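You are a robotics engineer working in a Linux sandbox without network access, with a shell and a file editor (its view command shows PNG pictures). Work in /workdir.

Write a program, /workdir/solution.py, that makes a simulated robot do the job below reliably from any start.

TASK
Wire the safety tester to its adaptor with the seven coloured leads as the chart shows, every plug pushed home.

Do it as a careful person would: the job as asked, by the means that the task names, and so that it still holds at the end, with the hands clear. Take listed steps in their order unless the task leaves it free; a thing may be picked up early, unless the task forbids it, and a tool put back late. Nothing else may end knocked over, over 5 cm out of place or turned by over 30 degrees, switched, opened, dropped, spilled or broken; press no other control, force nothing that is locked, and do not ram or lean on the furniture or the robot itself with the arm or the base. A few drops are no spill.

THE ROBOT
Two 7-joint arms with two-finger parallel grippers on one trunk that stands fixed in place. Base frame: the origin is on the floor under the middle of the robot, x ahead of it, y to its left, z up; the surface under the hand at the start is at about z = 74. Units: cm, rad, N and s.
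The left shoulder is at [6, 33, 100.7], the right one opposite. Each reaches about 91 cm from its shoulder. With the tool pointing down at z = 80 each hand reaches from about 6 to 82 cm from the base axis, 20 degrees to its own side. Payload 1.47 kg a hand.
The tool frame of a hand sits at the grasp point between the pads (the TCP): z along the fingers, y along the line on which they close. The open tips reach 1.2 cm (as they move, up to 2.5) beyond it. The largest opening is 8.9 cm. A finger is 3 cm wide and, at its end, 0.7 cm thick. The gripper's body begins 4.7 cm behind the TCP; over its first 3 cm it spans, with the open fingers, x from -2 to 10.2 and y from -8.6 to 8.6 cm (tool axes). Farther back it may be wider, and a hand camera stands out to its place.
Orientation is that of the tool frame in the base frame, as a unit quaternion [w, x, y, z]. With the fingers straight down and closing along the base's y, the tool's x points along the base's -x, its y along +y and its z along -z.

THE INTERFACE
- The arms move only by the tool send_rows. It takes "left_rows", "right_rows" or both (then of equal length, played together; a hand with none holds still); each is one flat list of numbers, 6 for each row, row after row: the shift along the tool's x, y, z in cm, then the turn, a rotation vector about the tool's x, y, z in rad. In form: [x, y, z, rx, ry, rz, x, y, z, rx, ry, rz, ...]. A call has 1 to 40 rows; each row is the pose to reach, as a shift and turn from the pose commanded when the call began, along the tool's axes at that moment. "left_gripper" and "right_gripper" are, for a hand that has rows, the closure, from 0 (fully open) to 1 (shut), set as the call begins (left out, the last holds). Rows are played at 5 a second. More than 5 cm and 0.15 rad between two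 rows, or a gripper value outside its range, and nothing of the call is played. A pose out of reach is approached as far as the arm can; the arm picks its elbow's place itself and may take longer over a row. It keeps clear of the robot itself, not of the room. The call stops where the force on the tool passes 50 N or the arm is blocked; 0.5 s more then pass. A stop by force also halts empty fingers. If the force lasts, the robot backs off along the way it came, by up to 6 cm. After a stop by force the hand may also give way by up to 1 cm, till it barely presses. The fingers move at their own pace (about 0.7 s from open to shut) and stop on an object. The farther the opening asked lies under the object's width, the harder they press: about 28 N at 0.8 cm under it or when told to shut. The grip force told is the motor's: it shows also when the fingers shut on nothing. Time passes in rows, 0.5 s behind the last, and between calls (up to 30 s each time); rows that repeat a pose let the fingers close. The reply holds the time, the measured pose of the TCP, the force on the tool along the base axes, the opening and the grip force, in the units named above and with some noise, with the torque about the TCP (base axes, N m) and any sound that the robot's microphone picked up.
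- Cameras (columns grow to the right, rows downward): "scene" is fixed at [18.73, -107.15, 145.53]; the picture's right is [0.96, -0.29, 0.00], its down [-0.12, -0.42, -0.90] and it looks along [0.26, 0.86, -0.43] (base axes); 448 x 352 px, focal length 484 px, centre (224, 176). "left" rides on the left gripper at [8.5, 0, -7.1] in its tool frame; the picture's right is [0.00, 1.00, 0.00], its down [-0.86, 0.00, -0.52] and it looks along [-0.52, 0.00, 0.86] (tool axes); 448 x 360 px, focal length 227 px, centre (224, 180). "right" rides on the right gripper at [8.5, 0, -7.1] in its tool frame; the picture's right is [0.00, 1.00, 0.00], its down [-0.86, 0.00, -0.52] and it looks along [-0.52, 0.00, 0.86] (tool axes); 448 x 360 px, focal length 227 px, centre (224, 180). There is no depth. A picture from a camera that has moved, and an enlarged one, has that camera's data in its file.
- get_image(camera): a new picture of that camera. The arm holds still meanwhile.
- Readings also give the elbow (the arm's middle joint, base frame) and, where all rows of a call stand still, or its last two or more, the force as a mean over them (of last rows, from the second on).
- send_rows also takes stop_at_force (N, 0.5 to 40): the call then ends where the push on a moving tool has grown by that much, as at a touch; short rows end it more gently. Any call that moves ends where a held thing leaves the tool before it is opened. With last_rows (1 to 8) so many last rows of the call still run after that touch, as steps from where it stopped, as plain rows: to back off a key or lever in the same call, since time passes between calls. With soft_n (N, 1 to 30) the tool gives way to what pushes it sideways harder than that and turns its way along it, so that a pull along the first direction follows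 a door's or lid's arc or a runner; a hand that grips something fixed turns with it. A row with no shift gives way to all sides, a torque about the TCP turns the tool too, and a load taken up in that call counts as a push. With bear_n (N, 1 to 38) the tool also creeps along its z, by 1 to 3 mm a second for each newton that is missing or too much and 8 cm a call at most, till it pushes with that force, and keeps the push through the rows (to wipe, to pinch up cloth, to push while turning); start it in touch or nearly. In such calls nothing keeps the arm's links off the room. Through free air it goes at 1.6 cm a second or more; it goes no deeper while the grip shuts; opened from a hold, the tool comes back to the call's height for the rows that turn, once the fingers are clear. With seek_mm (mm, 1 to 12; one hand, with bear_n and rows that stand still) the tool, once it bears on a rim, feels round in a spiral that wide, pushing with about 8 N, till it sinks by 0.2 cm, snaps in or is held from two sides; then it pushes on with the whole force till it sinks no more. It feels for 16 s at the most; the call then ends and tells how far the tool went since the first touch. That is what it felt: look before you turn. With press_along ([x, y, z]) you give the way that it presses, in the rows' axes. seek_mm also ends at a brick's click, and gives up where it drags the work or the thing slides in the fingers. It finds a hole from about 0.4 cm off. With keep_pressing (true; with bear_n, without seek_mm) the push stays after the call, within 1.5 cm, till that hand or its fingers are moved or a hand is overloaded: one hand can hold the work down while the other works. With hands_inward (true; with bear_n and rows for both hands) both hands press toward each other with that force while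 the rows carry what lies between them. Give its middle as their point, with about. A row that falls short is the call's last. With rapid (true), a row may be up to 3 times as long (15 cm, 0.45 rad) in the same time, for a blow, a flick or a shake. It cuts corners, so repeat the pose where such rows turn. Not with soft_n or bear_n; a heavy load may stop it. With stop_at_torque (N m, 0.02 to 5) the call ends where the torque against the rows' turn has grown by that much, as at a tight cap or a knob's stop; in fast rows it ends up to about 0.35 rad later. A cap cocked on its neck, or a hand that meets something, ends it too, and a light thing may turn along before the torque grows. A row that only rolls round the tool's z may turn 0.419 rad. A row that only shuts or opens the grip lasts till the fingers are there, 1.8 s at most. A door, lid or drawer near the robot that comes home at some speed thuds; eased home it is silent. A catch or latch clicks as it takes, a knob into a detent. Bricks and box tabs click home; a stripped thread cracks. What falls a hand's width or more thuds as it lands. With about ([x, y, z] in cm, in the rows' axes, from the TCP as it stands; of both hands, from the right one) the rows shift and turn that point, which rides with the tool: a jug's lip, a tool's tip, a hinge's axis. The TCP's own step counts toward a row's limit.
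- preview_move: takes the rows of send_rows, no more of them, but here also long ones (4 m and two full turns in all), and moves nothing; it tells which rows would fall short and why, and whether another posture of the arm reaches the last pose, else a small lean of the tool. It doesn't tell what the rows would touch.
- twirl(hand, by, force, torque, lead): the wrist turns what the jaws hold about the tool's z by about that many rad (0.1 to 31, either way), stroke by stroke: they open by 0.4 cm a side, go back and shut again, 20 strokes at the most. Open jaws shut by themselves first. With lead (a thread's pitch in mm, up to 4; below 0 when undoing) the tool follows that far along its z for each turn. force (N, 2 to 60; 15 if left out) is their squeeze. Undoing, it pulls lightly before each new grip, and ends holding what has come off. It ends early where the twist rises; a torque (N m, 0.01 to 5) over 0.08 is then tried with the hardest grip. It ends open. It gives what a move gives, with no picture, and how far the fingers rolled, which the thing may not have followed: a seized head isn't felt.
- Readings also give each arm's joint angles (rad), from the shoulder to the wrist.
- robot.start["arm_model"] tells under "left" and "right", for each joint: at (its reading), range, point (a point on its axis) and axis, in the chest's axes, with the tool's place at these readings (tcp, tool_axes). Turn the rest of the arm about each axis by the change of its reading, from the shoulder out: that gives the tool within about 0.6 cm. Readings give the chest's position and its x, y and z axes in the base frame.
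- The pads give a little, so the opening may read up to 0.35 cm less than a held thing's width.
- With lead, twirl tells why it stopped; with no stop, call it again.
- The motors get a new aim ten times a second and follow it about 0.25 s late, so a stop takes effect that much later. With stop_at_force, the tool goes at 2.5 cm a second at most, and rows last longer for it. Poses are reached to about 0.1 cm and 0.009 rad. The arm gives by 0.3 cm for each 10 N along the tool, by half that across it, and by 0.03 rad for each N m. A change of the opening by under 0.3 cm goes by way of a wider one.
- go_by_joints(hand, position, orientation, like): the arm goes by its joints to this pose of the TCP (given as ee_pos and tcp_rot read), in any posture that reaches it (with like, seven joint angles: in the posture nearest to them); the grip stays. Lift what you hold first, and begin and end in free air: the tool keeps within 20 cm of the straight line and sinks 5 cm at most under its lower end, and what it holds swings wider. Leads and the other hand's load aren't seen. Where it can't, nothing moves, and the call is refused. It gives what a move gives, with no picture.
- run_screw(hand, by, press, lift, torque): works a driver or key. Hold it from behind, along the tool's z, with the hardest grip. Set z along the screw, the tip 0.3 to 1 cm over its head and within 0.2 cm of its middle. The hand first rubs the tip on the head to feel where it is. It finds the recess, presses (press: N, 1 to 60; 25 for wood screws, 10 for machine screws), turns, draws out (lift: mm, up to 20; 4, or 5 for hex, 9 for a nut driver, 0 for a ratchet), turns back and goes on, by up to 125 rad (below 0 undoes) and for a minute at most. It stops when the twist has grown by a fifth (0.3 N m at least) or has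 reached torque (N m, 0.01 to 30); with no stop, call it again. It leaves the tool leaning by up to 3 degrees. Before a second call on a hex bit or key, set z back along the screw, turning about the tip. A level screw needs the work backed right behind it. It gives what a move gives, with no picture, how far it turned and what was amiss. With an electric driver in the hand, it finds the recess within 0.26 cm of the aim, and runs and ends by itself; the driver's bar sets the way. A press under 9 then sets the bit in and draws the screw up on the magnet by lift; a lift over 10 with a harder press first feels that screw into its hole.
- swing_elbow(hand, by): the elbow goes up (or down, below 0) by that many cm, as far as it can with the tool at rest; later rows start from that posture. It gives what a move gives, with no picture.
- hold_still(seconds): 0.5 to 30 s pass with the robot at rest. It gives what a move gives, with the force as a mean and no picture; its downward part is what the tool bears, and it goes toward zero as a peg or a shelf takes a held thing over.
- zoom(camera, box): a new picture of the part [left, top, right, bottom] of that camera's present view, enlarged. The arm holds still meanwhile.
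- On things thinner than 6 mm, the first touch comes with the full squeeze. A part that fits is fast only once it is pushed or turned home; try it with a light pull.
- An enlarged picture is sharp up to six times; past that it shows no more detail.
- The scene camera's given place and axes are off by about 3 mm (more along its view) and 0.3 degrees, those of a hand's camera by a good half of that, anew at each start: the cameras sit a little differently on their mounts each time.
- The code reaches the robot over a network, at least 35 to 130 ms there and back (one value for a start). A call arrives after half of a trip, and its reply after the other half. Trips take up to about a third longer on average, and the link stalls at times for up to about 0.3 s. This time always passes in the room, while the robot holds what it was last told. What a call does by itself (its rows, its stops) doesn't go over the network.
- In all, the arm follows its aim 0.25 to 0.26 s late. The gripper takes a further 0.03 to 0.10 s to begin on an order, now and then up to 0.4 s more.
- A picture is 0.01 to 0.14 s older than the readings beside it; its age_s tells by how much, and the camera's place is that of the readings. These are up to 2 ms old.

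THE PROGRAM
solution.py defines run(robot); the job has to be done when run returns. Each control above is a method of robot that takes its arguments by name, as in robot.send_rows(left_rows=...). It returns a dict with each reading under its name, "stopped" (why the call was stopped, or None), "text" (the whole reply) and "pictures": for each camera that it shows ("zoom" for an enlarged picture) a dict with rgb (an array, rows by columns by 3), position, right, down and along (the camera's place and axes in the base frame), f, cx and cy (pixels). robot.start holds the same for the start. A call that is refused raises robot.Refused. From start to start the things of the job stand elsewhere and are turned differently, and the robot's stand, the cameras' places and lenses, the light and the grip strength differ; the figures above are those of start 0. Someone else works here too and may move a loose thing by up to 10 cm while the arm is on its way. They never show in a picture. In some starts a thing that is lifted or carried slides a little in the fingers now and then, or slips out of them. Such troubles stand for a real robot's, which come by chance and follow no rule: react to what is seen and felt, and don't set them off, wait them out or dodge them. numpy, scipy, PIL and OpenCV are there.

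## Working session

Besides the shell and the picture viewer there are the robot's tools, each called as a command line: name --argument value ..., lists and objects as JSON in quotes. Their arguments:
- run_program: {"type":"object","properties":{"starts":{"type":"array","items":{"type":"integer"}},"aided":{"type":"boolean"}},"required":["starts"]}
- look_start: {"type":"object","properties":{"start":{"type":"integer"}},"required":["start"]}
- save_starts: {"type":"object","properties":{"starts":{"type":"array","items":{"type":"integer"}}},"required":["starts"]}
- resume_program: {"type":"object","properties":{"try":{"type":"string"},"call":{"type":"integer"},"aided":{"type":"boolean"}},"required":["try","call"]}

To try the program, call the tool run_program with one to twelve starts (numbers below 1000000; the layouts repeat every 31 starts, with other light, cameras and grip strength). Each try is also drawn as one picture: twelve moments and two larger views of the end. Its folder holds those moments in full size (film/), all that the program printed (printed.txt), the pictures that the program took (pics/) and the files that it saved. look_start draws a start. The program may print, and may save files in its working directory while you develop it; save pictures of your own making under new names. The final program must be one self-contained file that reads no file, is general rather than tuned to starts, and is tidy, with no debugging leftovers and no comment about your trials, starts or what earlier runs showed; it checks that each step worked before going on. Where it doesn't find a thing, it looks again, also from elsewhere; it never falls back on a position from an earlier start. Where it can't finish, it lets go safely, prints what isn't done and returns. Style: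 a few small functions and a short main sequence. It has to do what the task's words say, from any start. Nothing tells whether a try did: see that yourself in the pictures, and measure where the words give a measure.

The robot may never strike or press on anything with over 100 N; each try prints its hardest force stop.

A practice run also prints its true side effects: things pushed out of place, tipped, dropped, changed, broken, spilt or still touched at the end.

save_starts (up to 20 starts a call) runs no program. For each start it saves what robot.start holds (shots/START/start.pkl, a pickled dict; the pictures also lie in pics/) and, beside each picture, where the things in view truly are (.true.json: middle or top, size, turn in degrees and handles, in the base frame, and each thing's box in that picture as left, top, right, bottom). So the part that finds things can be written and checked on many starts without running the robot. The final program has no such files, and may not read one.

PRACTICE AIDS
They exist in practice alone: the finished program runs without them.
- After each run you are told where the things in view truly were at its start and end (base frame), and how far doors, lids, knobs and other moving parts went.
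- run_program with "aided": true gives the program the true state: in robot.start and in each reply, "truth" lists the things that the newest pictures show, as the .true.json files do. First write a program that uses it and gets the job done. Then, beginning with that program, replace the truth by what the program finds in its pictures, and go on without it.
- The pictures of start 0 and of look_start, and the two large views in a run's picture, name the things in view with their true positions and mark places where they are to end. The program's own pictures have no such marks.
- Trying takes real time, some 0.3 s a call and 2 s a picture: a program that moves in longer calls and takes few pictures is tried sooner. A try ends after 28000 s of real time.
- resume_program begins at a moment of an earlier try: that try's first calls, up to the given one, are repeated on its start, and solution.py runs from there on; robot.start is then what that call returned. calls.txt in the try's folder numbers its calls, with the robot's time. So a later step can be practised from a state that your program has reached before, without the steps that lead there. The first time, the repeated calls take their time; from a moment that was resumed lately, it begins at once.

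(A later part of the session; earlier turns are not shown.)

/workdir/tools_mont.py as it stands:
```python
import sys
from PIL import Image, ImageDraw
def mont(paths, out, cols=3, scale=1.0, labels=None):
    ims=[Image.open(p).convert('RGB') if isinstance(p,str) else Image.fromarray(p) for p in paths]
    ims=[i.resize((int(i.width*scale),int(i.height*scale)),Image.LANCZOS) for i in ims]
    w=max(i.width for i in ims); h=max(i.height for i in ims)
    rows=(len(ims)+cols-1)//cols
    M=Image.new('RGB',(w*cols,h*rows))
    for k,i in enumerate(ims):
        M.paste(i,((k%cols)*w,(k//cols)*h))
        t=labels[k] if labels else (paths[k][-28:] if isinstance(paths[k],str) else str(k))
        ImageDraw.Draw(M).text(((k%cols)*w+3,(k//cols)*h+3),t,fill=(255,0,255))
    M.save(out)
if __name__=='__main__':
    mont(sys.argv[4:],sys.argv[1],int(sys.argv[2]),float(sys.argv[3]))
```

```bash
cd /workdir; python3 tools_mont.py tmp/b.png 4 1 shots/{13,14,15,16,17,18,19,20,21,22,23,24,25,26,27,28,29,30,31,32}/pics/000_scene.png
python3 - <<'E'
import json,pickle
for s in range(0,34):
    d=json.load(open(f'shots/{s}/pics/000_left.true.json'))
    st=pickle.load(open(f'shots/{s}/start.pkl','rb'))
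    k=[k for k,v in d.items() if isinstance(v,list)][0]
    names=set(e['name'] for e in d[k])
    print(s, st['chest position'], st['left_ee_pos'], st['right_ee_pos'], round(st['pictures']['left']['f']),round(st['pictures']['right']['f']), len(d[k]), [n for n in names if 'test lead' not in n and 'test plug' not in n])
    print('    ',[(e['name'][:3],e['centre'],e['yaw']) for e in d[k] if 'plug' in e['name']][::2])
E
```

```text
0 [0.0, 0.01, 100.71] [34.48, 18.54, 113.51] [37.62, -10.88, 106.84] 227 227 16 []
     [('bro', [54.1, 8.4, 74.6], -82.0), ('blu', [71.6, -26.5, 74.6], -130.0), ('gre', [57.1, 30.9, 74.6], -93.0), ('red', [58.8, -11.8, 74.6], -79.0), ('bla', [58.8, 44.3, 74.6], -95.0)]
1 [-0.01, -0.01, 100.68] [35.85, 15.73, 113.63] [35.38, -16.83, 111.94] 227 227 16 []
     [('bro', [60.1, -4.6, 74.6], -104.0), ('blu', [62.4, -39.1, 74.6], -106.0), ('gre', [63.9, 30.3, 74.6], -63.0), ('red', [50.0, -22.8, 74.6], -96.0), ('bla', [60.7, 19.9, 74.6], -97.0)]
2 [0.02, -0.01, 100.72] [37.75, 10.37, 109.18] [36.24, -14.88, 108.99] 227 227 16 []
     [('bro', [52.0, -6.7, 74.6], -102.0), ('blu', [56.3, -44.2, 74.6], -111.0), ('gre', [64.1, 24.4, 74.6], -59.0), ('red', [55.9, -28.0, 74.6], -58.0), ('bla', [58.5, 17.1, 74.6], -88.0)]
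3 [-0.0, -0.01, 100.71] [42.36, 32.53, 107.24] [37.83, -10.16, 108.86] 227 227 16 []
     [('bro', [57.1, 8.5, 74.6], -86.0), ('blu', [67.7, -30.6, 74.6], -83.0), ('gre', [62.4, 31.6, 74.6], -95.0), ('red', [51.7, -11.9, 74.6], -79.0), ('bla', [62.7, 43.8, 74.6], -89.0)]
4 [0.02, -0.01, 100.7] [37.15, 12.43, 113.22] [36.92, -13.07, 107.41] 227 227 16 []
     [('bro', [64.8, -3.0, 74.6], -116.0), ('blu', [69.8, -36.6, 74.6], -123.0), ('gre', [63.0, 19.8, 74.6], -78.0), ('red', [54.6, -16.8, 74.6], -78.0), ('bla', [61.0, 31.3, 74.6], -76.0)]
5 [-0.02, 0.01, 100.7] [35.71, 16.06, 111.12] [36.19, -14.99, 110.85] 227 227 16 []
     [('bro', [59.3, -3.6, 74.6], -92.0), ('blu', [61.6, -40.8, 74.6], -56.0), ('gre', [58.0, 17.8, 74.6], -101.0), ('red', [50.0, -21.8, 74.6], -64.0), ('bla', [67.7, 33.9, 74.6], -65.0)]
6 [0.01, 0.0, 100.68] [44.65, 12.16, 105.06] [34.85, -17.84, 114.29] 227 227 16 []
     [('bro', [56.9, -7.6, 74.6], -56.0), ('blu', [67.4, -46.7, 74.6], -119.0), ('gre', [51.6, 12.3, 74.6], -77.0), ('red', [57.6, -33.1, 74.6], -83.0), ('bla', [61.7, 27.3, 74.6], -60.0)]
7 [0.0, 0.01, 100.71] [38.84, 25.14, 108.5] [42.92, -17.27, 107.43] 227 227 16 []
     [('bro', [39.7, 4.6, 74.6], -73.0), ('blu', [47.5, -31.5, 74.6], -71.0), ('gre', [46.4, 21.7, 74.6], -75.0), ('red', [44.2, -17.5, 74.6], -68.0), ('bla', [55.9, 38.9, 74.6], -81.0)]
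8 [0.01, -0.0, 100.71] [35.27, 16.97, 110.87] [37.44, -11.53, 113.65] 227 227 16 []
     [('bro', [53.4, -0.1, 74.6], -92.0), ('blu', [69.8, -37.7, 74.6], -100.0), ('gre', [53.5, 19.8, 74.6], -77.0), ('red', [50.0, -23.5, 74.6], -53.0), ('bla', [51.4, 31.1, 74.6], -63.0)]
9 [-0.01, -0.0, 100.7] [36.54, 14.07, 112.57] [36.08, -15.22, 110.3] 227 227 16 []
     [('bro', [50.7, -5.8, 74.6], -72.0), ('blu', [49.4, -40.2, 74.6], -84.0), ('gre', [67.7, 23.8, 74.6], -120.0), ('red', [57.2, -29.5, 74.6], -98.0), ('bla', [57.4, 30.5, 74.6], -93.0)]
10 [0.01, 0.01, 100.7] [37.76, 26.77, 113.86] [37.62, -10.92, 109.56] 227 227 16 []
     [('bro', [54.6, 7.5, 74.6], -101.0), ('blu', [64.9, -28.3, 74.6], -86.0), ('gre', [58.1, 28.3, 74.6], -71.0), ('red', [61.3, -19.3, 74.6], -109.0), ('bla', [54.3, 39.3, 74.6], -100.0)]
11 [0.02, -0.01, 100.71] [33.84, 19.72, 114.47] [37.06, -12.71, 108.1] 227 227 16 []
     [('bro', [59.0, 2.9, 74.6], -90.0), ('blu', [57.2, -30.2, 74.6], -122.0), ('gre', [51.2, 22.9, 74.6], -92.0), ('red', [48.5, -11.9, 74.6], -93.0), ('bla', [68.8, 35.2, 74.6], -68.0)]
12 [0.01, -0.01, 100.7] [44.19, 13.77, 105.21] [35.03, -17.49, 115.14] 227 227 16 []
     [('bro', [53.2, -3.6, 74.6], -73.0), ('blu', [52.2, -37.0, 74.6], -77.0), ('gre', [57.1, 18.0, 74.6], -115.0), ('red', [60.1, -23.7, 74.6], -113.0), ('bla', [58.2, 31.0, 74.6], -124.0)]
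13 [-0.01, -0.01, 100.71] [33.29, 20.64, 112.35] [38.27, -8.35, 107.06] 227 227 16 []
     [('bro', [55.7, 4.7, 74.6], -104.0), ('blu', [65.3, -33.6, 74.6], -87.0), ('gre', [70.8, 36.6, 74.6], -69.0), ('red', [54.4, -17.4, 74.6], -120.0), ('bla', [63.7, 33.2, 74.6], -120.0)]
14 [0.01, 0.0, 100.68] [36.22, 14.87, 112.16] [37.68, -10.66, 107.87] 227 227 16 []
     [('bro', [54.2, 3.2, 74.6], -103.0), ('blu', [57.4, -34.3, 74.6], -107.0), ('gre', [51.0, 21.8, 74.6], -69.0), ('red', [53.4, -22.0, 74.6], -126.0), ('bla', [61.0, 31.0, 74.6], -120.0)]
15 [-0.0, 0.0, 100.69] [38.66, 6.33, 109.95] [34.27, -18.93, 110.96] 227 227 16 []
     [('bro', [61.5, -14.7, 74.6], -119.0), ('blu', [67.6, -48.1, 74.6], -111.0), ('gre', [60.5, 7.3, 74.6], -104.0), ('red', [53.3, -31.4, 74.6], -81.0), ('bla', [50.4, 12.1, 74.6], -76.0)]
16 [0.0, -0.0, 100.7] [37.79, 10.24, 114.3] [37.2, -27.51, 111.49] 227 227 16 []
     [('bro', [54.5, -13.1, 74.6], -114.0), ('blu', [44.6, -43.7, 74.6], -64.0), ('gre', [56.8, 7.2, 74.6], -77.0), ('red', [58.4, -35.3, 74.6], -70.0), ('bla', [48.8, 11.6, 74.6], -84.0)]
17 [0.01, 0.01, 100.7] [43.17, 16.64, 107.43] [39.48, -24.14, 109.14] 227 227 16 []
     [('bro', [59.9, -7.9, 74.6], -77.0), ('blu', [68.4, -42.6, 74.6], -108.0), ('gre', [65.3, 15.8, 74.6], -115.0), ('red', [61.9, -29.3, 74.6], -110.0), ('bla', [55.9, 23.7, 74.6], -113.0)]
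18 [0.01, 0.0, 100.68] [34.84, 17.86, 114.69] [40.86, -21.72, 105.27] 227 227 16 []
     [('bro', [58.9, -4.3, 74.6], -97.0), ('blu', [75.7, -38.5, 74.6], -119.0), ('gre', [58.8, 19.4, 74.6], -59.0), ('red', [49.1, -10.3, 74.6], -87.0), ('bla', [67.3, 28.8, 74.6], -82.0)]
19 [0.0, -0.01, 100.69] [39.82, 23.57, 108.18] [37.6, -11.0, 111.39] 227 227 16 []
     [('bro', [59.3, 4.8, 74.6], -81.0), ('blu', [60.8, -28.8, 74.6], -87.0), ('gre', [56.9, 26.8, 74.6], -93.0), ('red', [57.3, -19.1, 74.6], -118.0), ('bla', [51.9, 35.9, 74.6], -66.0)]
20 [-0.0, -0.01, 100.71] [37.21, 12.19, 115.25] [41.35, -20.76, 108.82] 227 227 16 []
     [('bro', [47.7, -6.8, 74.6], -112.0), ('blu', [55.3, -41.8, 74.6], -128.0), ('gre', [48.0, 12.9, 74.6], -114.0), ('red', [54.8, -30.8, 74.6], -82.0), ('bla', [47.7, 22.2, 74.6], -105.0)]
21 [-0.0, -0.01, 100.69] [34.91, 17.76, 114.41] [44.25, -21.43, 112.39] 227 227 16 []
     [('bro', [51.6, -2.8, 74.6], -57.0), ('blu', [52.3, -37.3, 74.6], -95.0), ('gre', [52.2, 19.3, 74.6], -82.0), ('red', [50.0, -23.7, 74.6], -70.0), ('bla', [42.9, 27.0, 74.6], -85.0)]
22 [-0.02, -0.01, 100.71] [43.84, 14.82, 105.06] [33.48, -20.32, 112.29] 227 227 16 []
     [('bro', [55.5, -5.4, 74.6], -98.0), ('blu', [66.5, -45.8, 74.6], -74.0), ('gre', [58.7, 12.5, 74.6], -95.0), ('red', [56.2, -30.2, 74.6], -63.0), ('bla', [64.7, 26.3, 74.6], -85.0)]
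23 [0.01, 0.0, 100.69] [37.76, 26.75, 112.2] [38.81, -5.32, 113.03] 227 227 16 []
     [('bro', [45.8, 7.4, 74.6], -69.0), ('blu', [61.3, -27.9, 74.6], -109.0), ('gre', [49.6, 27.6, 74.6], -62.0), ('red', [40.7, -11.8, 74.6], -82.0), ('bla', [48.1, 41.5, 74.6], -109.0)]
24 [0.02, 0.02, 100.71] [34.8, 17.94, 113.47] [38.31, -8.08, 109.47] 227 227 16 []
     [('bro', [48.7, 10.7, 74.6], -100.0), ('blu', [58.7, -31.2, 74.6], -106.0), ('gre', [63.8, 34.8, 74.6], -80.0), ('red', [45.6, -18.2, 74.6], -66.0), ('bla', [55.4, 25.5, 74.6], -91.0)]
25 [0.01, 0.01, 100.69] [38.7, 30.8, 112.17] [37.28, -11.96, 107.75] 227 227 16 []
     [('bro', [52.6, 5.4, 74.6], -72.0), ('blu', [61.7, -22.4, 74.6], -102.0), ('gre', [67.7, 40.0, 74.6], -124.0), ('red', [49.3, -5.6, 74.6], -80.0), ('bla', [55.0, 38.6, 74.6], -69.0)]
26 [0.02, -0.01, 100.68] [37.64, 10.75, 110.95] [39.44, -24.24, 106.91] 227 227 16 []
     [('bro', [51.4, -9.1, 74.6], -60.0), ('blu', [66.1, -44.2, 74.6], -128.0), ('gre', [54.2, 13.2, 74.6], -97.0), ('red', [52.3, -29.9, 74.6], -61.0), ('bla', [58.7, 27.1, 74.6], -98.0)]
27 [0.01, 0.01, 100.7] [42.15, 19.15, 104.89] [36.81, -13.37, 111.53] 227 227 16 []
     [('bro', [61.3, 2.2, 74.6], -122.0), ('blu', [64.2, -29.2, 74.6], -102.0), ('gre', [65.0, 24.8, 74.6], -101.0), ('red', [55.6, -20.0, 74.6], -117.0), ('bla', [61.9, 38.9, 74.6], -86.0)]
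28 [-0.0, 0.0, 100.69] [36.69, 13.76, 108.28] [36.04, -15.34, 109.57] 227 227 16 []
     [('bro', [59.9, -1.1, 74.6], -56.0), ('blu', [71.3, -40.1, 74.6], -84.0), ('gre', [58.0, 17.1, 74.6], -112.0), ('red', [54.3, -26.0, 74.6], -80.0), ('bla', [60.8, 26.6, 74.6], -114.0)]
29 [0.01, -0.01, 100.7] [35.22, 17.13, 113.11] [36.93, -13.02, 109.69] 227 227 16 []
     [('bro', [52.3, 2.5, 74.6], -119.0), ('blu', [68.7, -31.2, 74.6], -102.0), ('gre', [56.5, 26.5, 74.6], -95.0), ('red', [48.2, -11.8, 74.6], -85.0), ('bla', [63.0, 37.2, 74.6], -71.0)]
30 [-0.01, -0.0, 100.69] [37.3, 11.92, 115.33] [32.77, -21.49, 113.22] 227 227 16 []
     [('bro', [54.3, -7.9, 74.6], -72.0), ('blu', [57.5, -39.1, 74.6], -50.0), ('gre', [56.9, 13.0, 74.6], -67.0), ('red', [48.2, -27.1, 74.6], -96.0), ('bla', [60.4, 25.9, 74.6], -74.0)]
31 [0.0, 0.02, 100.7] [39.15, 24.7, 108.5] [38.67, -6.28, 107.16] 227 227 16 []
     [('bro', [54.1, 8.4, 74.6], -82.0), ('blu', [71.6, -26.5, 74.6], -130.0), ('gre', [57.1, 30.9, 74.6], -93.0), ('red', [58.8, -11.8, 74.6], -79.0), ('bla', [58.8, 44.3, 74.6], -95.0)]
32 [-0.02, 0.01, 100.69] [43.52, 15.75, 105.16] [35.56, -16.38, 110.05] 227 227 16 []
     [('bro', [60.1, -4.6, 74.6], -104.0), ('blu', [62.4, -39.1, 74.6], -106.0), ('gre', [63.9, 30.3, 74.6], -63.0), ('red', [50.0, -22.8, 74.6], -96.0), ('bla', [60.7, 19.9, 74.6], -97.0)]
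33 [-0.02, 0.01, 100.69] [35.91, 15.54, 113.74] [42.31, -18.75, 105.04] 227 227 16 []
     [('bro', [52.0, -6.7, 74.6], -102.0), ('blu', [56.3, -44.2, 74.6], -111.0), ('gre', [64.1, 24.4, 74.6], -59.0), ('red', [55.9, -28.0, 74.6], -58.0), ('bla', [58.5, 17.1, 74.6], -88.0)]
```

View /workdir/tmp/b.png

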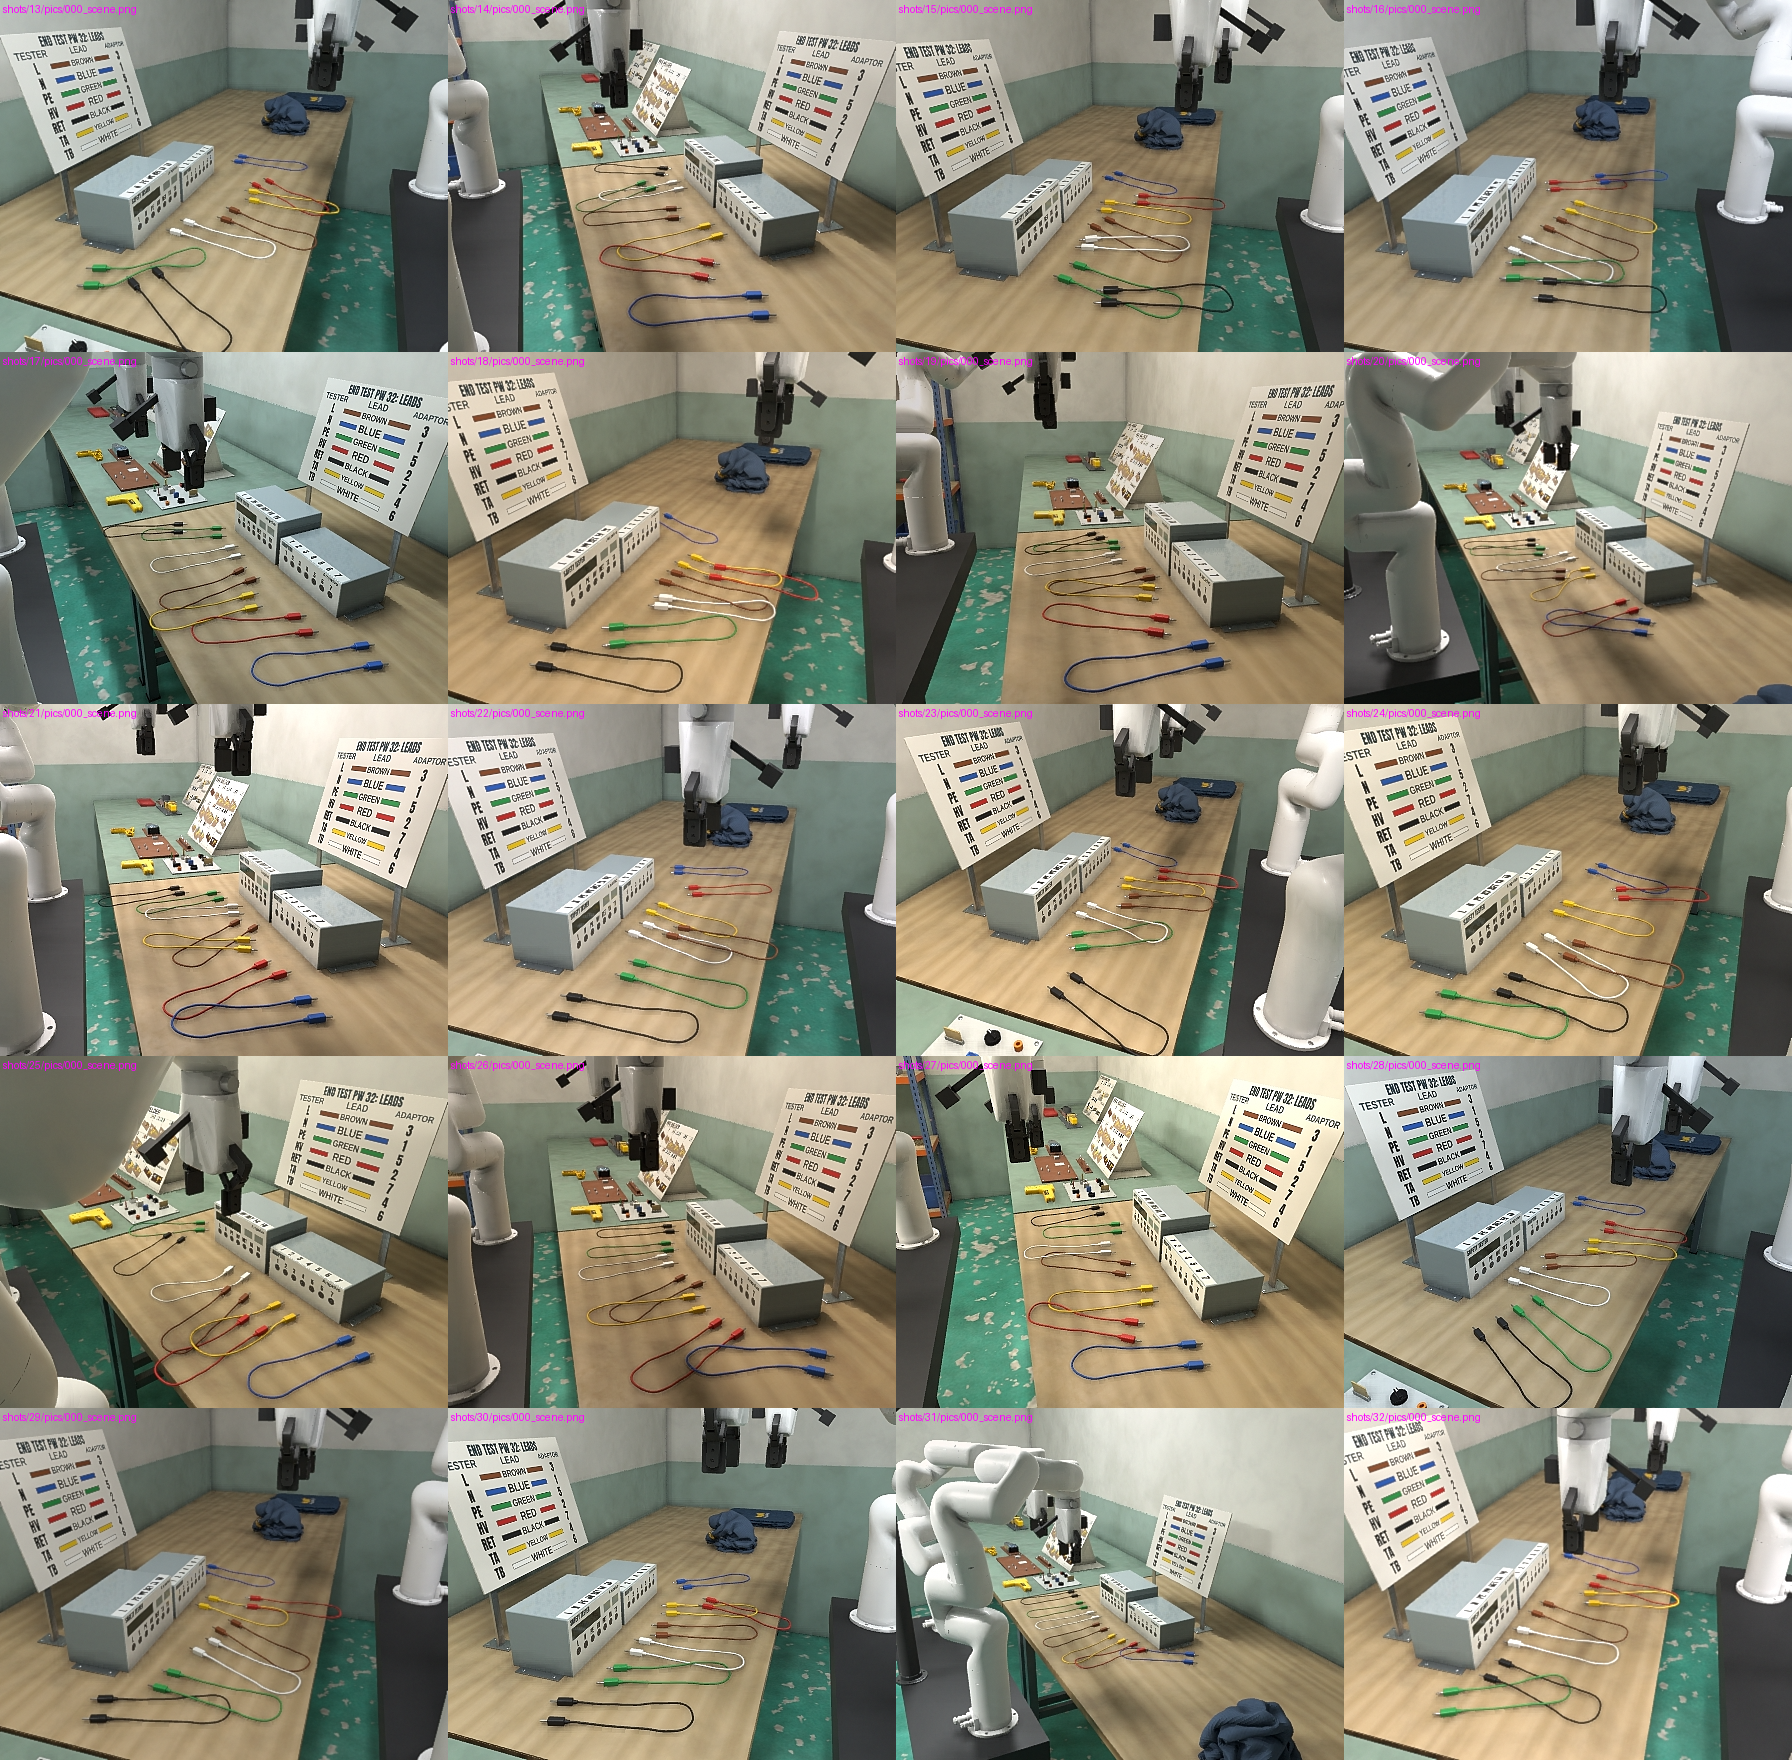

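```bash
cd /workdir; cat > lib0.py <<'E'
import time, pickle
import numpy as np
from scipy.spatial.transform import Rotation as Rot
from PIL import Image
DOWN=np.diag([-1.,1,-1])
def tool(yaw=0,lean=0):
    return Rot.from_euler('z',yaw).as_matrix()@Rot.from_euler('y',-lean).as_matrix()@DOWN
def quatR(q): return Rot.from_quat([q[1],q[2],q[3],q[0]]).as_matrix()
class Rig:
    def __init__(s,robot): s.r=robot; s.last=robot.start; s.n=0
    def pose(s,h): return np.array(s.last[h+'_ee_pos']),quatR(s.last[h+'_tcp_rot'])
    def note(s,r):
        if 'left_ee_pos' in r: s.last=r
        return r
    def rows(s,h,p,R,step=4.,ang=.12,hold=0):
        p0,R0=s.pose(h); d=R0.T@(np.array(p)-p0); w=Rot.from_matrix(R0.T@R).as_rotvec()
        n=max(1,int(np.ceil(max(np.linalg.norm(d)/step,np.linalg.norm(w)/ang))))
        return [float(x) for k in list(range(1,n+1))+[n]*hold for x in np.r_[d,w]*k/n]
    def move(s,h,p,R,grip=None,step=4.,hold=0,show=True,**kw):
        a={h+'_rows':s.rows(h,p,R,step,hold=hold)}
        if grip is not None: a[h+'_gripper']=grip
        t=time.time(); r=s.note(s.r.send_rows(**a,**kw))
        q,Q=s.pose(h)
        if show: print('move',h,np.round(p,2),'->',q,'ang %.3f'%np.linalg.norm(Rot.from_matrix(Q.T@R).as_rotvec()),'F',r[h+'_force'],'gap',r[h+'_finger_gap'],r[h+'_grip_force'],'stop',r['stopped'],'clock',r['clock'],'real %.1f'%(time.time()-t),list(r.get('pictures',{})))
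        return r
    def pic(s,c,box=None,name=None):
        t=time.time()
        r=s.note(s.r.get_image(camera=c) if box is None else s.r.zoom(camera=c,box=box))
        p=r['pictures'][c if box is None else 'zoom']
        print('pic',s.n,c,box,p['rgb'].shape,p['f'],p['cx'],p['cy'],'clock',r.get('clock'),'real %.1f'%(time.time()-t))
        pickle.dump(dict(p,last={k:v for k,v in s.last.items() if k!='pictures'}),open(f'p{s.n:03d}.pkl','wb')); s.n+=1
        return p
E
cat lib0.py > solution.py; cat >> solution.py <<'E'
def run(robot):
    g=Rig(robot)
    r=g.move('right',[36,-30,105],tool())
    print(r['text'])
    g.move('left',[55,12,92],tool())
    g.pic('left')
    g.pic('left',[112,90,336,270])
    g.move('left',[56,12,84],tool(0,.35))
    g.pic('left')
    g.pic('left',[112,90,336,270])
    g.pic('left',[186,150,261,210])
    g.move('left',[56,-8,84],tool(0,.35))
    g.pic('left')
    g.pic('left',[112,90,336,270])
    g.move('left',[54.1,8.4,80],tool(0.14,0),grip=.6)
    g.pic('left')
    g.pic('left',[149,150,299,270])
    g.pic('scene')
    g.pic('scene',[170,150,300,250])
E
```

```text
(no output)
```

run_program --starts '[0]' --aided true

```text
start 0: the program ran to its end; ended at 10 s after 16 calls; force stops 0; side effects: none; picture: runs/004_start0/film.png
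truly, at the start (base frame, cm): brown test lead middle [41.2, 4.0, 74.2]; brown test plug middle [54.1, 8.4, 74.6], turned -82.0 degrees; brown test plug middle [54.8, 3.3, 74.6], turned -82.0 degrees; blue test lead middle [59.7, -20.0, 74.2]; blue test plug middle [71.6, -26.5, 74.6], turned -130.0 degrees; blue test plug middle [68.3, -30.5, 74.6], turned -130.0 degrees; green test lead middle [43.6, 29.0, 74.2]; green test plug middle [57.1, 30.9, 74.6], turned -93.0 degrees; green test plug middle [56.8, 25.7, 74.6], turned -93.0 degrees; red test lead middle [45.6, -15.2, 74.4]; red test plug middle [58.8, -11.8, 74.6], turned -79.0 degrees; red test plug middle [59.0, -16.8, 74.6], turned -90.0 degrees; black test lead middle [45.3, 42.9, 74.2]; black test plug middle [58.8, 44.3, 74.6], turned -95.0 degrees; black test plug middle [58.4, 39.1, 74.6], turned -95.0 degrees; yellow test lead middle [42.8, -9.2, 74.3]
truly, at the end (base frame, cm): brown test lead middle [41.2, 4.0, 74.2]; brown test plug middle [54.1, 8.4, 74.6], turned -82.0 degrees; brown test plug middle [54.8, 3.3, 74.6], turned -82.0 degrees; blue test lead middle [59.7, -20.0, 74.2]; blue test plug middle [71.6, -26.5, 74.6], turned -130.0 degrees; blue test plug middle [68.3, -30.5, 74.6], turned -130.0 degrees; green test lead middle [43.6, 29.0, 74.2]; green test plug middle [57.1, 30.9, 74.6], turned -93.0 degrees; green test plug middle [56.8, 25.7, 74.6], turned -93.0 degrees; red test lead middle [45.6, -15.2, 74.4]; red test plug middle [58.8, -11.8, 74.6], turned -79.0 degrees; red test plug middle [59.0, -16.8, 74.6], turned -90.0 degrees; black test lead middle [45.3, 42.9, 74.2]; yellow test lead middle [42.8, -9.2, 74.3]; yellow test plug middle [54.9, -2.9, 74.6], turned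 -73.0 degrees; yellow test plug middle [56.4, -7.9, 74.6], turned -77.0 degrees
move right [ 36 -30 105] -> [ 36.14 -29.9  105.16] ang 0.002 F [0.8, 0.3, 1.0] gap 8.88 0.1 stop None clock 2.3 real 1.2 []
clock: 2.3
left_ee_pos: [34.48, 18.53, 113.51]
left_tcp_rot: [0.0, 0.0, 1.0, 0.0]
left_force: [0.3, 0.1, -0.4]
left_wrist_torque: [0.02, -0.01, 0.01]
left_finger_gap: 8.9
left_grip_force: 0.0
left_joint angles: [1.112, -0.574, -0.426, 2.021, -0.227, 1.651, -2.412]
left_elbow: [2.68, 44.51, 127.78]
right_ee_pos: [36.14, -29.9, 105.16]
right_tcp_rot: [0.0, 0.001, 1.0, 0.0]
right_force: [0.8, 0.3, 1.0]
right_wrist_torque: [-0.02, -0.01, 0.02]
right_finger_gap: 8.88
right_grip_force: 0.1
right_joint angles: [0.794, -0.714, -0.49, 2.327, -0.314, 1.471, -2.698]
right_elbow: [-3.01, -45.97, 125.75]
right joints allow a turn about the tool's z of: [6.283, -1.571]
chest position: [0.0, 0.01, 100.71]
chest axes: [[1.0, 0.0, 0.0], [0.0, 1.0, 0.0], [0.0, 0.0, 1.0]]
move left [55 12 92] -> [55.06 12.04 92.22] ang 0.004 F [-0.2, 0.5, 0.1] gap 8.9 0.1 stop None clock 4.5 real 1.6 []
pic 0 left None (360, 448, 3) 227.3 224.0 180.0 clock None real 1.1
pic 1 left [112, 90, 336, 270] (360, 448, 3) 454.5 224.0 180.0 clock None real 0.5
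move left [56 12 84] -> [56.05 12.03 83.72] ang 0.007 F [-0.4, -0.7, -0.2] gap 8.9 0.1 stop None clock 6.0 real 1.0 []
pic 2 left None (360, 448, 3) 227.3 224.0 180.0 clock None real 1.1
pic 3 left [112, 90, 336, 270] (360, 448, 3) 454.5 224.0 180.0 clock None real 0.4
pic 4 left [186, 150, 261, 210] (360, 448, 3) 1357.6 227.0 180.0 clock None real 0.4
move left [56 -8 84] -> [56.15 -7.93 83.81] ang 0.006 F [0.5, -0.3, 0.0] gap 8.9 0.1 stop None clock 8.2 real 1.3 []
pic 5 left None (360, 448, 3) 227.3 224.0 180.0 clock None real 0.8
pic 6 left [112, 90, 336, 270] (360, 448, 3) 454.5 224.0 180.0 clock None real 0.5
move left [54.1  8.4 80. ] -> [53.44  8.38 80.24] ang 0.006 F [-1.0, 0.8, -0.4] gap 3.62 0.1 stop None clock 9.9 real 1.2 []
pic 7 left None (360, 448, 3) 227.3 224.0 180.0 clock None real 0.8
pic 8 left [149, 150, 299, 270] (360, 448, 3) 678.8 224.0 90.4 clock None real 0.5
pic 9 scene None (352, 448, 3) 483.6 224.0 176.0 clock None real 0.5
pic 10 scene [170, 150, 300, 250] (352, 448, 3) 1666.4 186.1 93.3 clock None real 0.8
```

```bash
cd /workdir; ls runs/004_start0 runs/004_start0/pics; cat runs/004_start0/calls.txt | cut -c1-200; python3 tools_mont.py tmp/a.png 4 1 runs/004_start0/pics/*.png
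```

```text
runs/004_start0:
calls.txt
film
film.png
p000.pkl
p001.pkl
p002.pkl
p003.pkl
p004.pkl
p005.pkl
p006.pkl
p007.pkl
p008.pkl
p009.pkl
p010.pkl
pics
printed.txt
solution.py

runs/004_start0/pics:
000_left.json
000_left.png
000_right.json
000_right.png
000_scene.json
000_scene.png
003_left.json
003_left.png
004_zoom.json
004_zoom.png
007_left.json
007_left.png
008_zoom.json
008_zoom.png
009_zoom.json
009_zoom.png
011_left.json
011_left.png
012_zoom.json
012_zoom.png
014_left.json
014_left.png
015_zoom.json
015_zoom.png
016_scene.json
016_scene.png
017_zoom.json
017_zoom.png
1 2.3 s send_rows
2 4.5 s send_rows
3 4.6 s get_image
4 4.7 s zoom
5 6.0 s send_rows
6 6.1 s get_image
7 6.2 s zoom
8 6.2 s zoom
9 8.2 s send_rows
10 8.2 s get_image
11 8.3 s zoom
12 9.9 s send_rows
13 10.0 s get_image
14 10.1 s zoom
15 10.1 s get_image
16 10.2 s zoom
```

View /workdir/tmp/a.png

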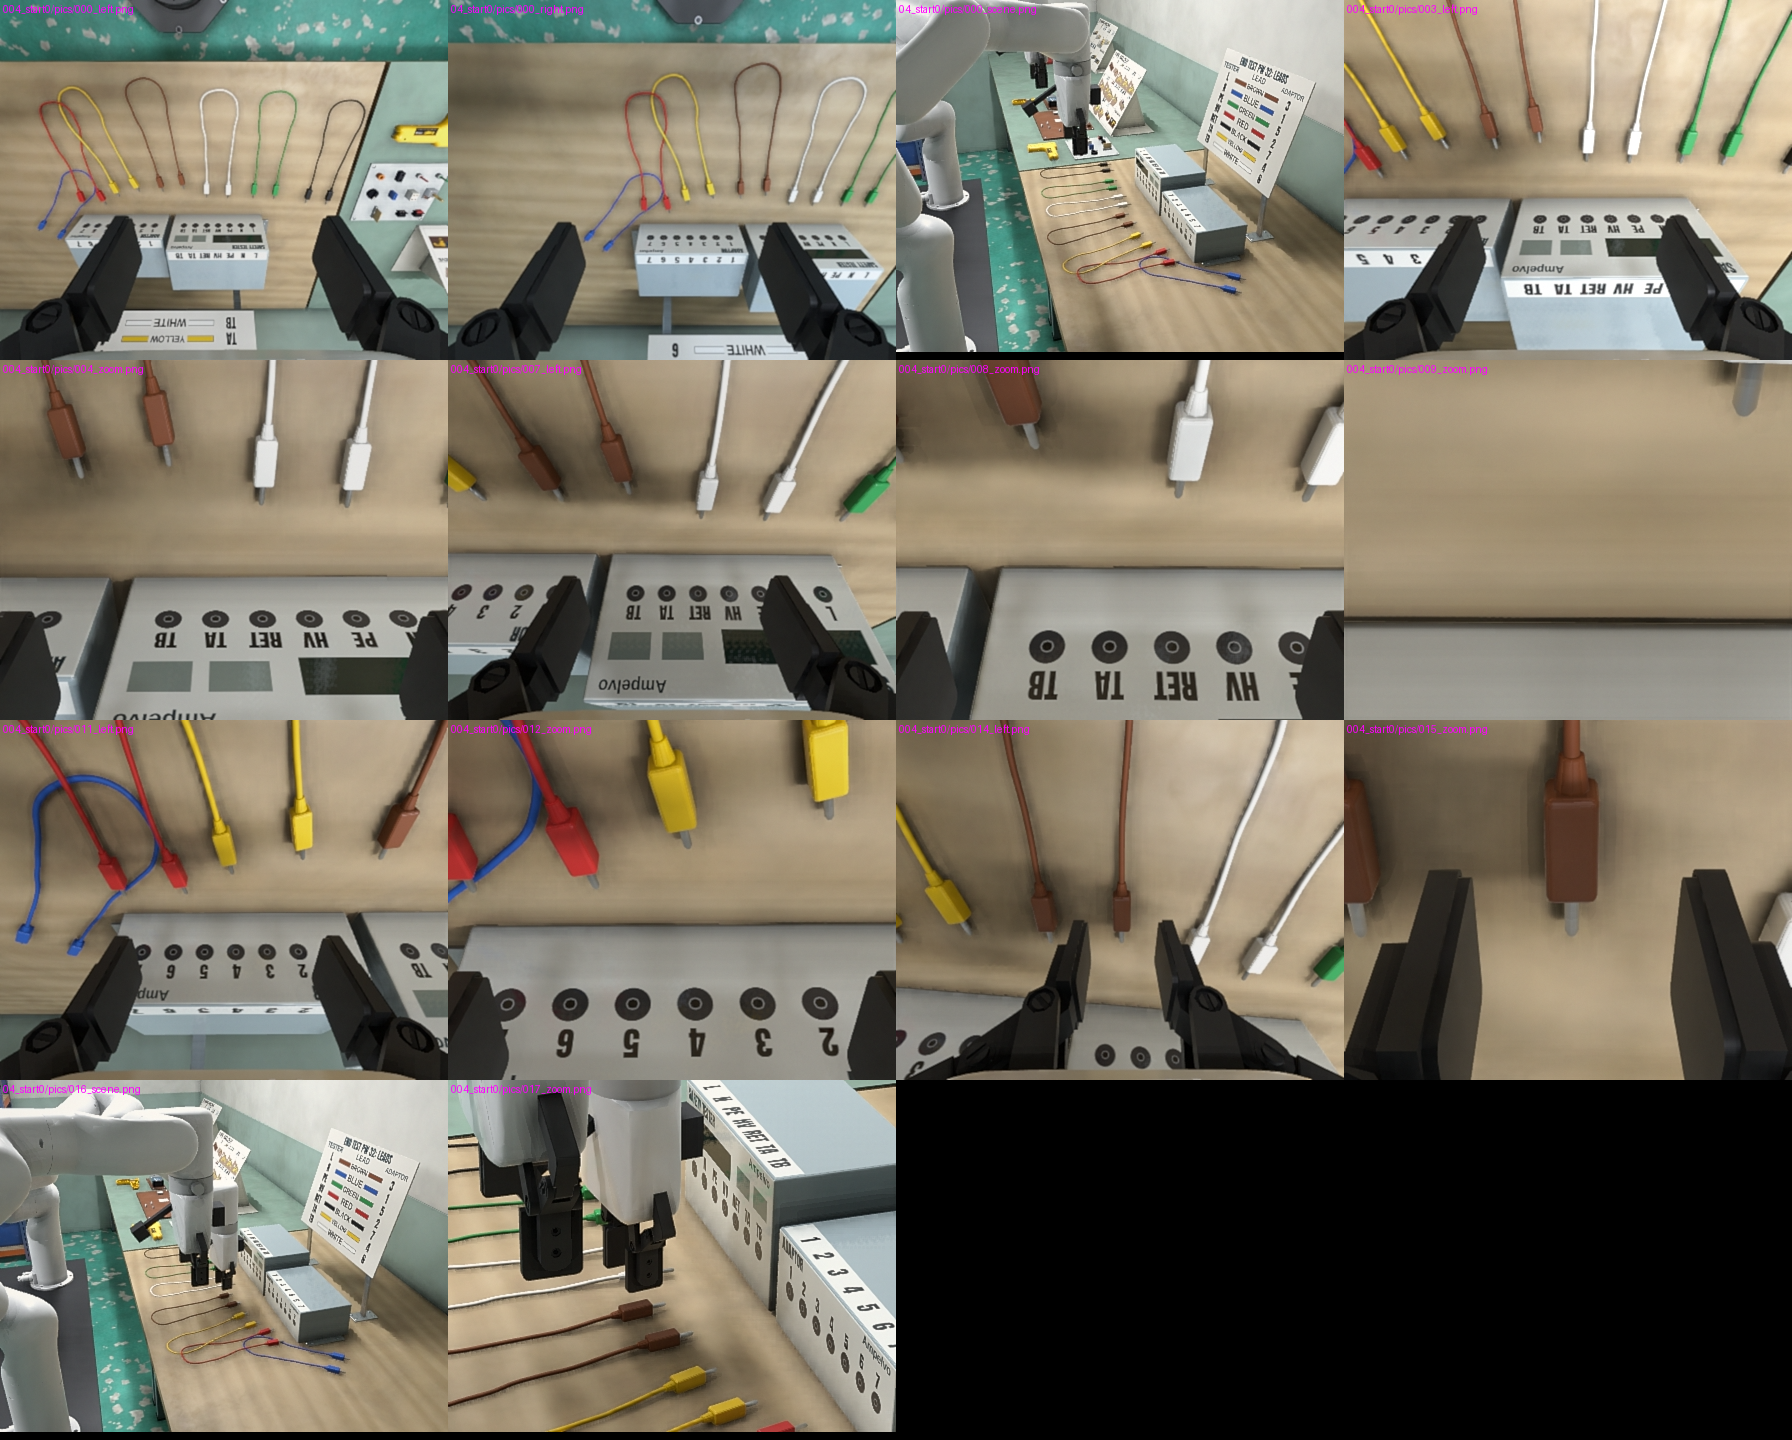

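```bash
cd /workdir; cat > geo.py <<'E'
import pickle, numpy as np, cv2, json
from PIL import Image
def load(p):
    if p.endswith('.pkl'): d=pickle.load(open(p,'rb'))
    else:
        d=json.load(open(p.replace('.png','.json'))); d['rgb']=np.array(Image.open(p).convert('RGB'))
    for k in ('position','right','down','along'): d[k]=np.array(d[k],float)
    return d
def ray(p,u,v):
    d=p['along']+p['right']*(u-p['cx'])/p['f']+p['down']*(v-p['cy'])/p['f']; return d/np.linalg.norm(d)
def proj(p,X):
    d=np.asarray(X,float)-p['position']; z=d@p['along']
    return np.stack([p['cx']+p['f']*(d@p['right'])/z,p['cy']+p['f']*(d@p['down'])/z],-1)
def onz(p,u,v,z):
    d=ray(p,u,v); return p['position']+d*(z-p['position'][2])/d[2]
def onx(p,u,v,x):
    d=ray(p,u,v); return p['position']+d*(x-p['position'][0])/d[0]
def tri(obs):
    A=np.zeros((3,3));b=np.zeros(3)
    for p,u,v in obs:
        d=ray(p,u,v);M=np.eye(3)-np.outer(d,d);A+=M;b+=M@p['position']
    return np.linalg.solve(A,b)
def rect(p,O,U,V,w,h,s):
    a,b=np.meshgrid((np.arange(w)+.5)*s,(np.arange(h)+.5)*s)
    X=np.array(O)+a[...,None]*np.array(U)+b[...,None]*np.array(V)
    uv=(proj(p,X)-.5).astype(np.float32)
    return cv2.remap(p['rgb'],uv[...,0],uv[...,1],cv2.INTER_CUBIC)
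E
python3 - <<'E'
from geo import *
P=[load(f'runs/004_start0/p{i:03d}.pkl') for i in range(11)]
for i in (1,3,6):
    p=P[i]; g=cv2.cvtColor(p['rgb'],cv2.COLOR_RGB2GRAY)
    m=(g<110).astype(np.uint8); m=cv2.morphologyEx(m,cv2.MORPH_CLOSE,np.ones((3,3)))
    cs,_=cv2.findContours(m,cv2.RETR_EXTERNAL,cv2.CHAIN_APPROX_NONE)
    for c in cs:
        if len(c)>30:
            (x,y),(a,b),t=cv2.fitEllipse(c)
            if abs(cv2.contourArea(c)/(np.pi*a*b/4)-1)<.03 and a>12: print(i,round(x+.5,1),round(y+.5,1),round(a,1),round(b,1))
    print(p['position'],p['along'])
print(tri([(P[1],168.5,260),(P[3],151,287)]))
print(tri([(P[1],262.5,260),(P[3],275.5,287.5)]))
E
```

```text
1 356.4 258.9 15.7 26.8
1 309.4 259.0 16.3 26.2
1 262.6 259.2 16.8 25.7
1 215.6 259.3 16.8 25.8
1 168.4 259.4 16.6 26.3
[46.54 12.04 99.2 ] [ 0.516   0.002  -0.8566]
3 338.3 287.8 30.3 36.8
3 276.1 287.5 31.7 35.8
3 213.7 287.3 32.2 35.5
3 151.0 286.9 31.5 35.9
[45.64 12.06 87.4 ] [ 0.7807 -0.0009 -0.6249]
6 184.9 284.5 32.1 35.8
6 122.4 284.7 31.1 37.2
6 372.1 283.5 29.8 37.6
6 309.7 283.9 31.4 36.5
6 247.2 284.2 32.3 35.3
[45.73 -7.82 87.46] [ 7.822e-01 -5.000e-04 -6.230e-01]
[64.6645712   8.77564264 78.37850786]
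[64.70314909 14.39857241 78.34469907]
```

```bash
cd /workdir; python3 - <<'E'
from geo import *
from PIL import ImageDraw
P=[load(f'runs/004_start0/p{i:03d}.pkl') for i in range(11)]
out=[]
c=np.array([54.1,8.4,0]); a=np.deg2rad(8); U=np.array([np.cos(a),np.sin(a),0]); V=np.array([np.sin(a),-np.cos(a),0])
for z in (75.2,74.6):
  for i in (8,1):
    O=c+[0,0,z]-5*U-1.5*V
    im=Image.fromarray(rect(P[i],O,U,V,800,240,1/80)); d=ImageDraw.Draw(im)
    for k in range(11): d.line([(k*80,0),(k*80,30)],fill=(255,0,255)); d.text((k*80+2,2),str(k-5),fill=(255,0,255))
    for k in (-.6,0,.6): d.line([(0,120+k*80),(30,120+k*80)],fill=(255,0,255))
    out.append(np.array(im))
im=Image.fromarray(rect(P[0],[64.68,32,88],[0,-1,0],[0,0,-1],1600,480,1/30)); d=ImageDraw.Draw(im)
for k in range(0,54,2): d.text((k*30+2,2),str(32-k),fill=(255,0,255))
for k in range(0,16,1): d.line([(0,k*30),(20,k*30)],fill=(255,0,255)); d.text((2,k*30+2),str(88-k),fill=(255,0,255))
Image.fromarray(np.vstack([np.hstack(out[:2]),np.hstack(out[2:]),np.array(im)])).save('tmp/a.png')
E
```

```text
(no output)
```

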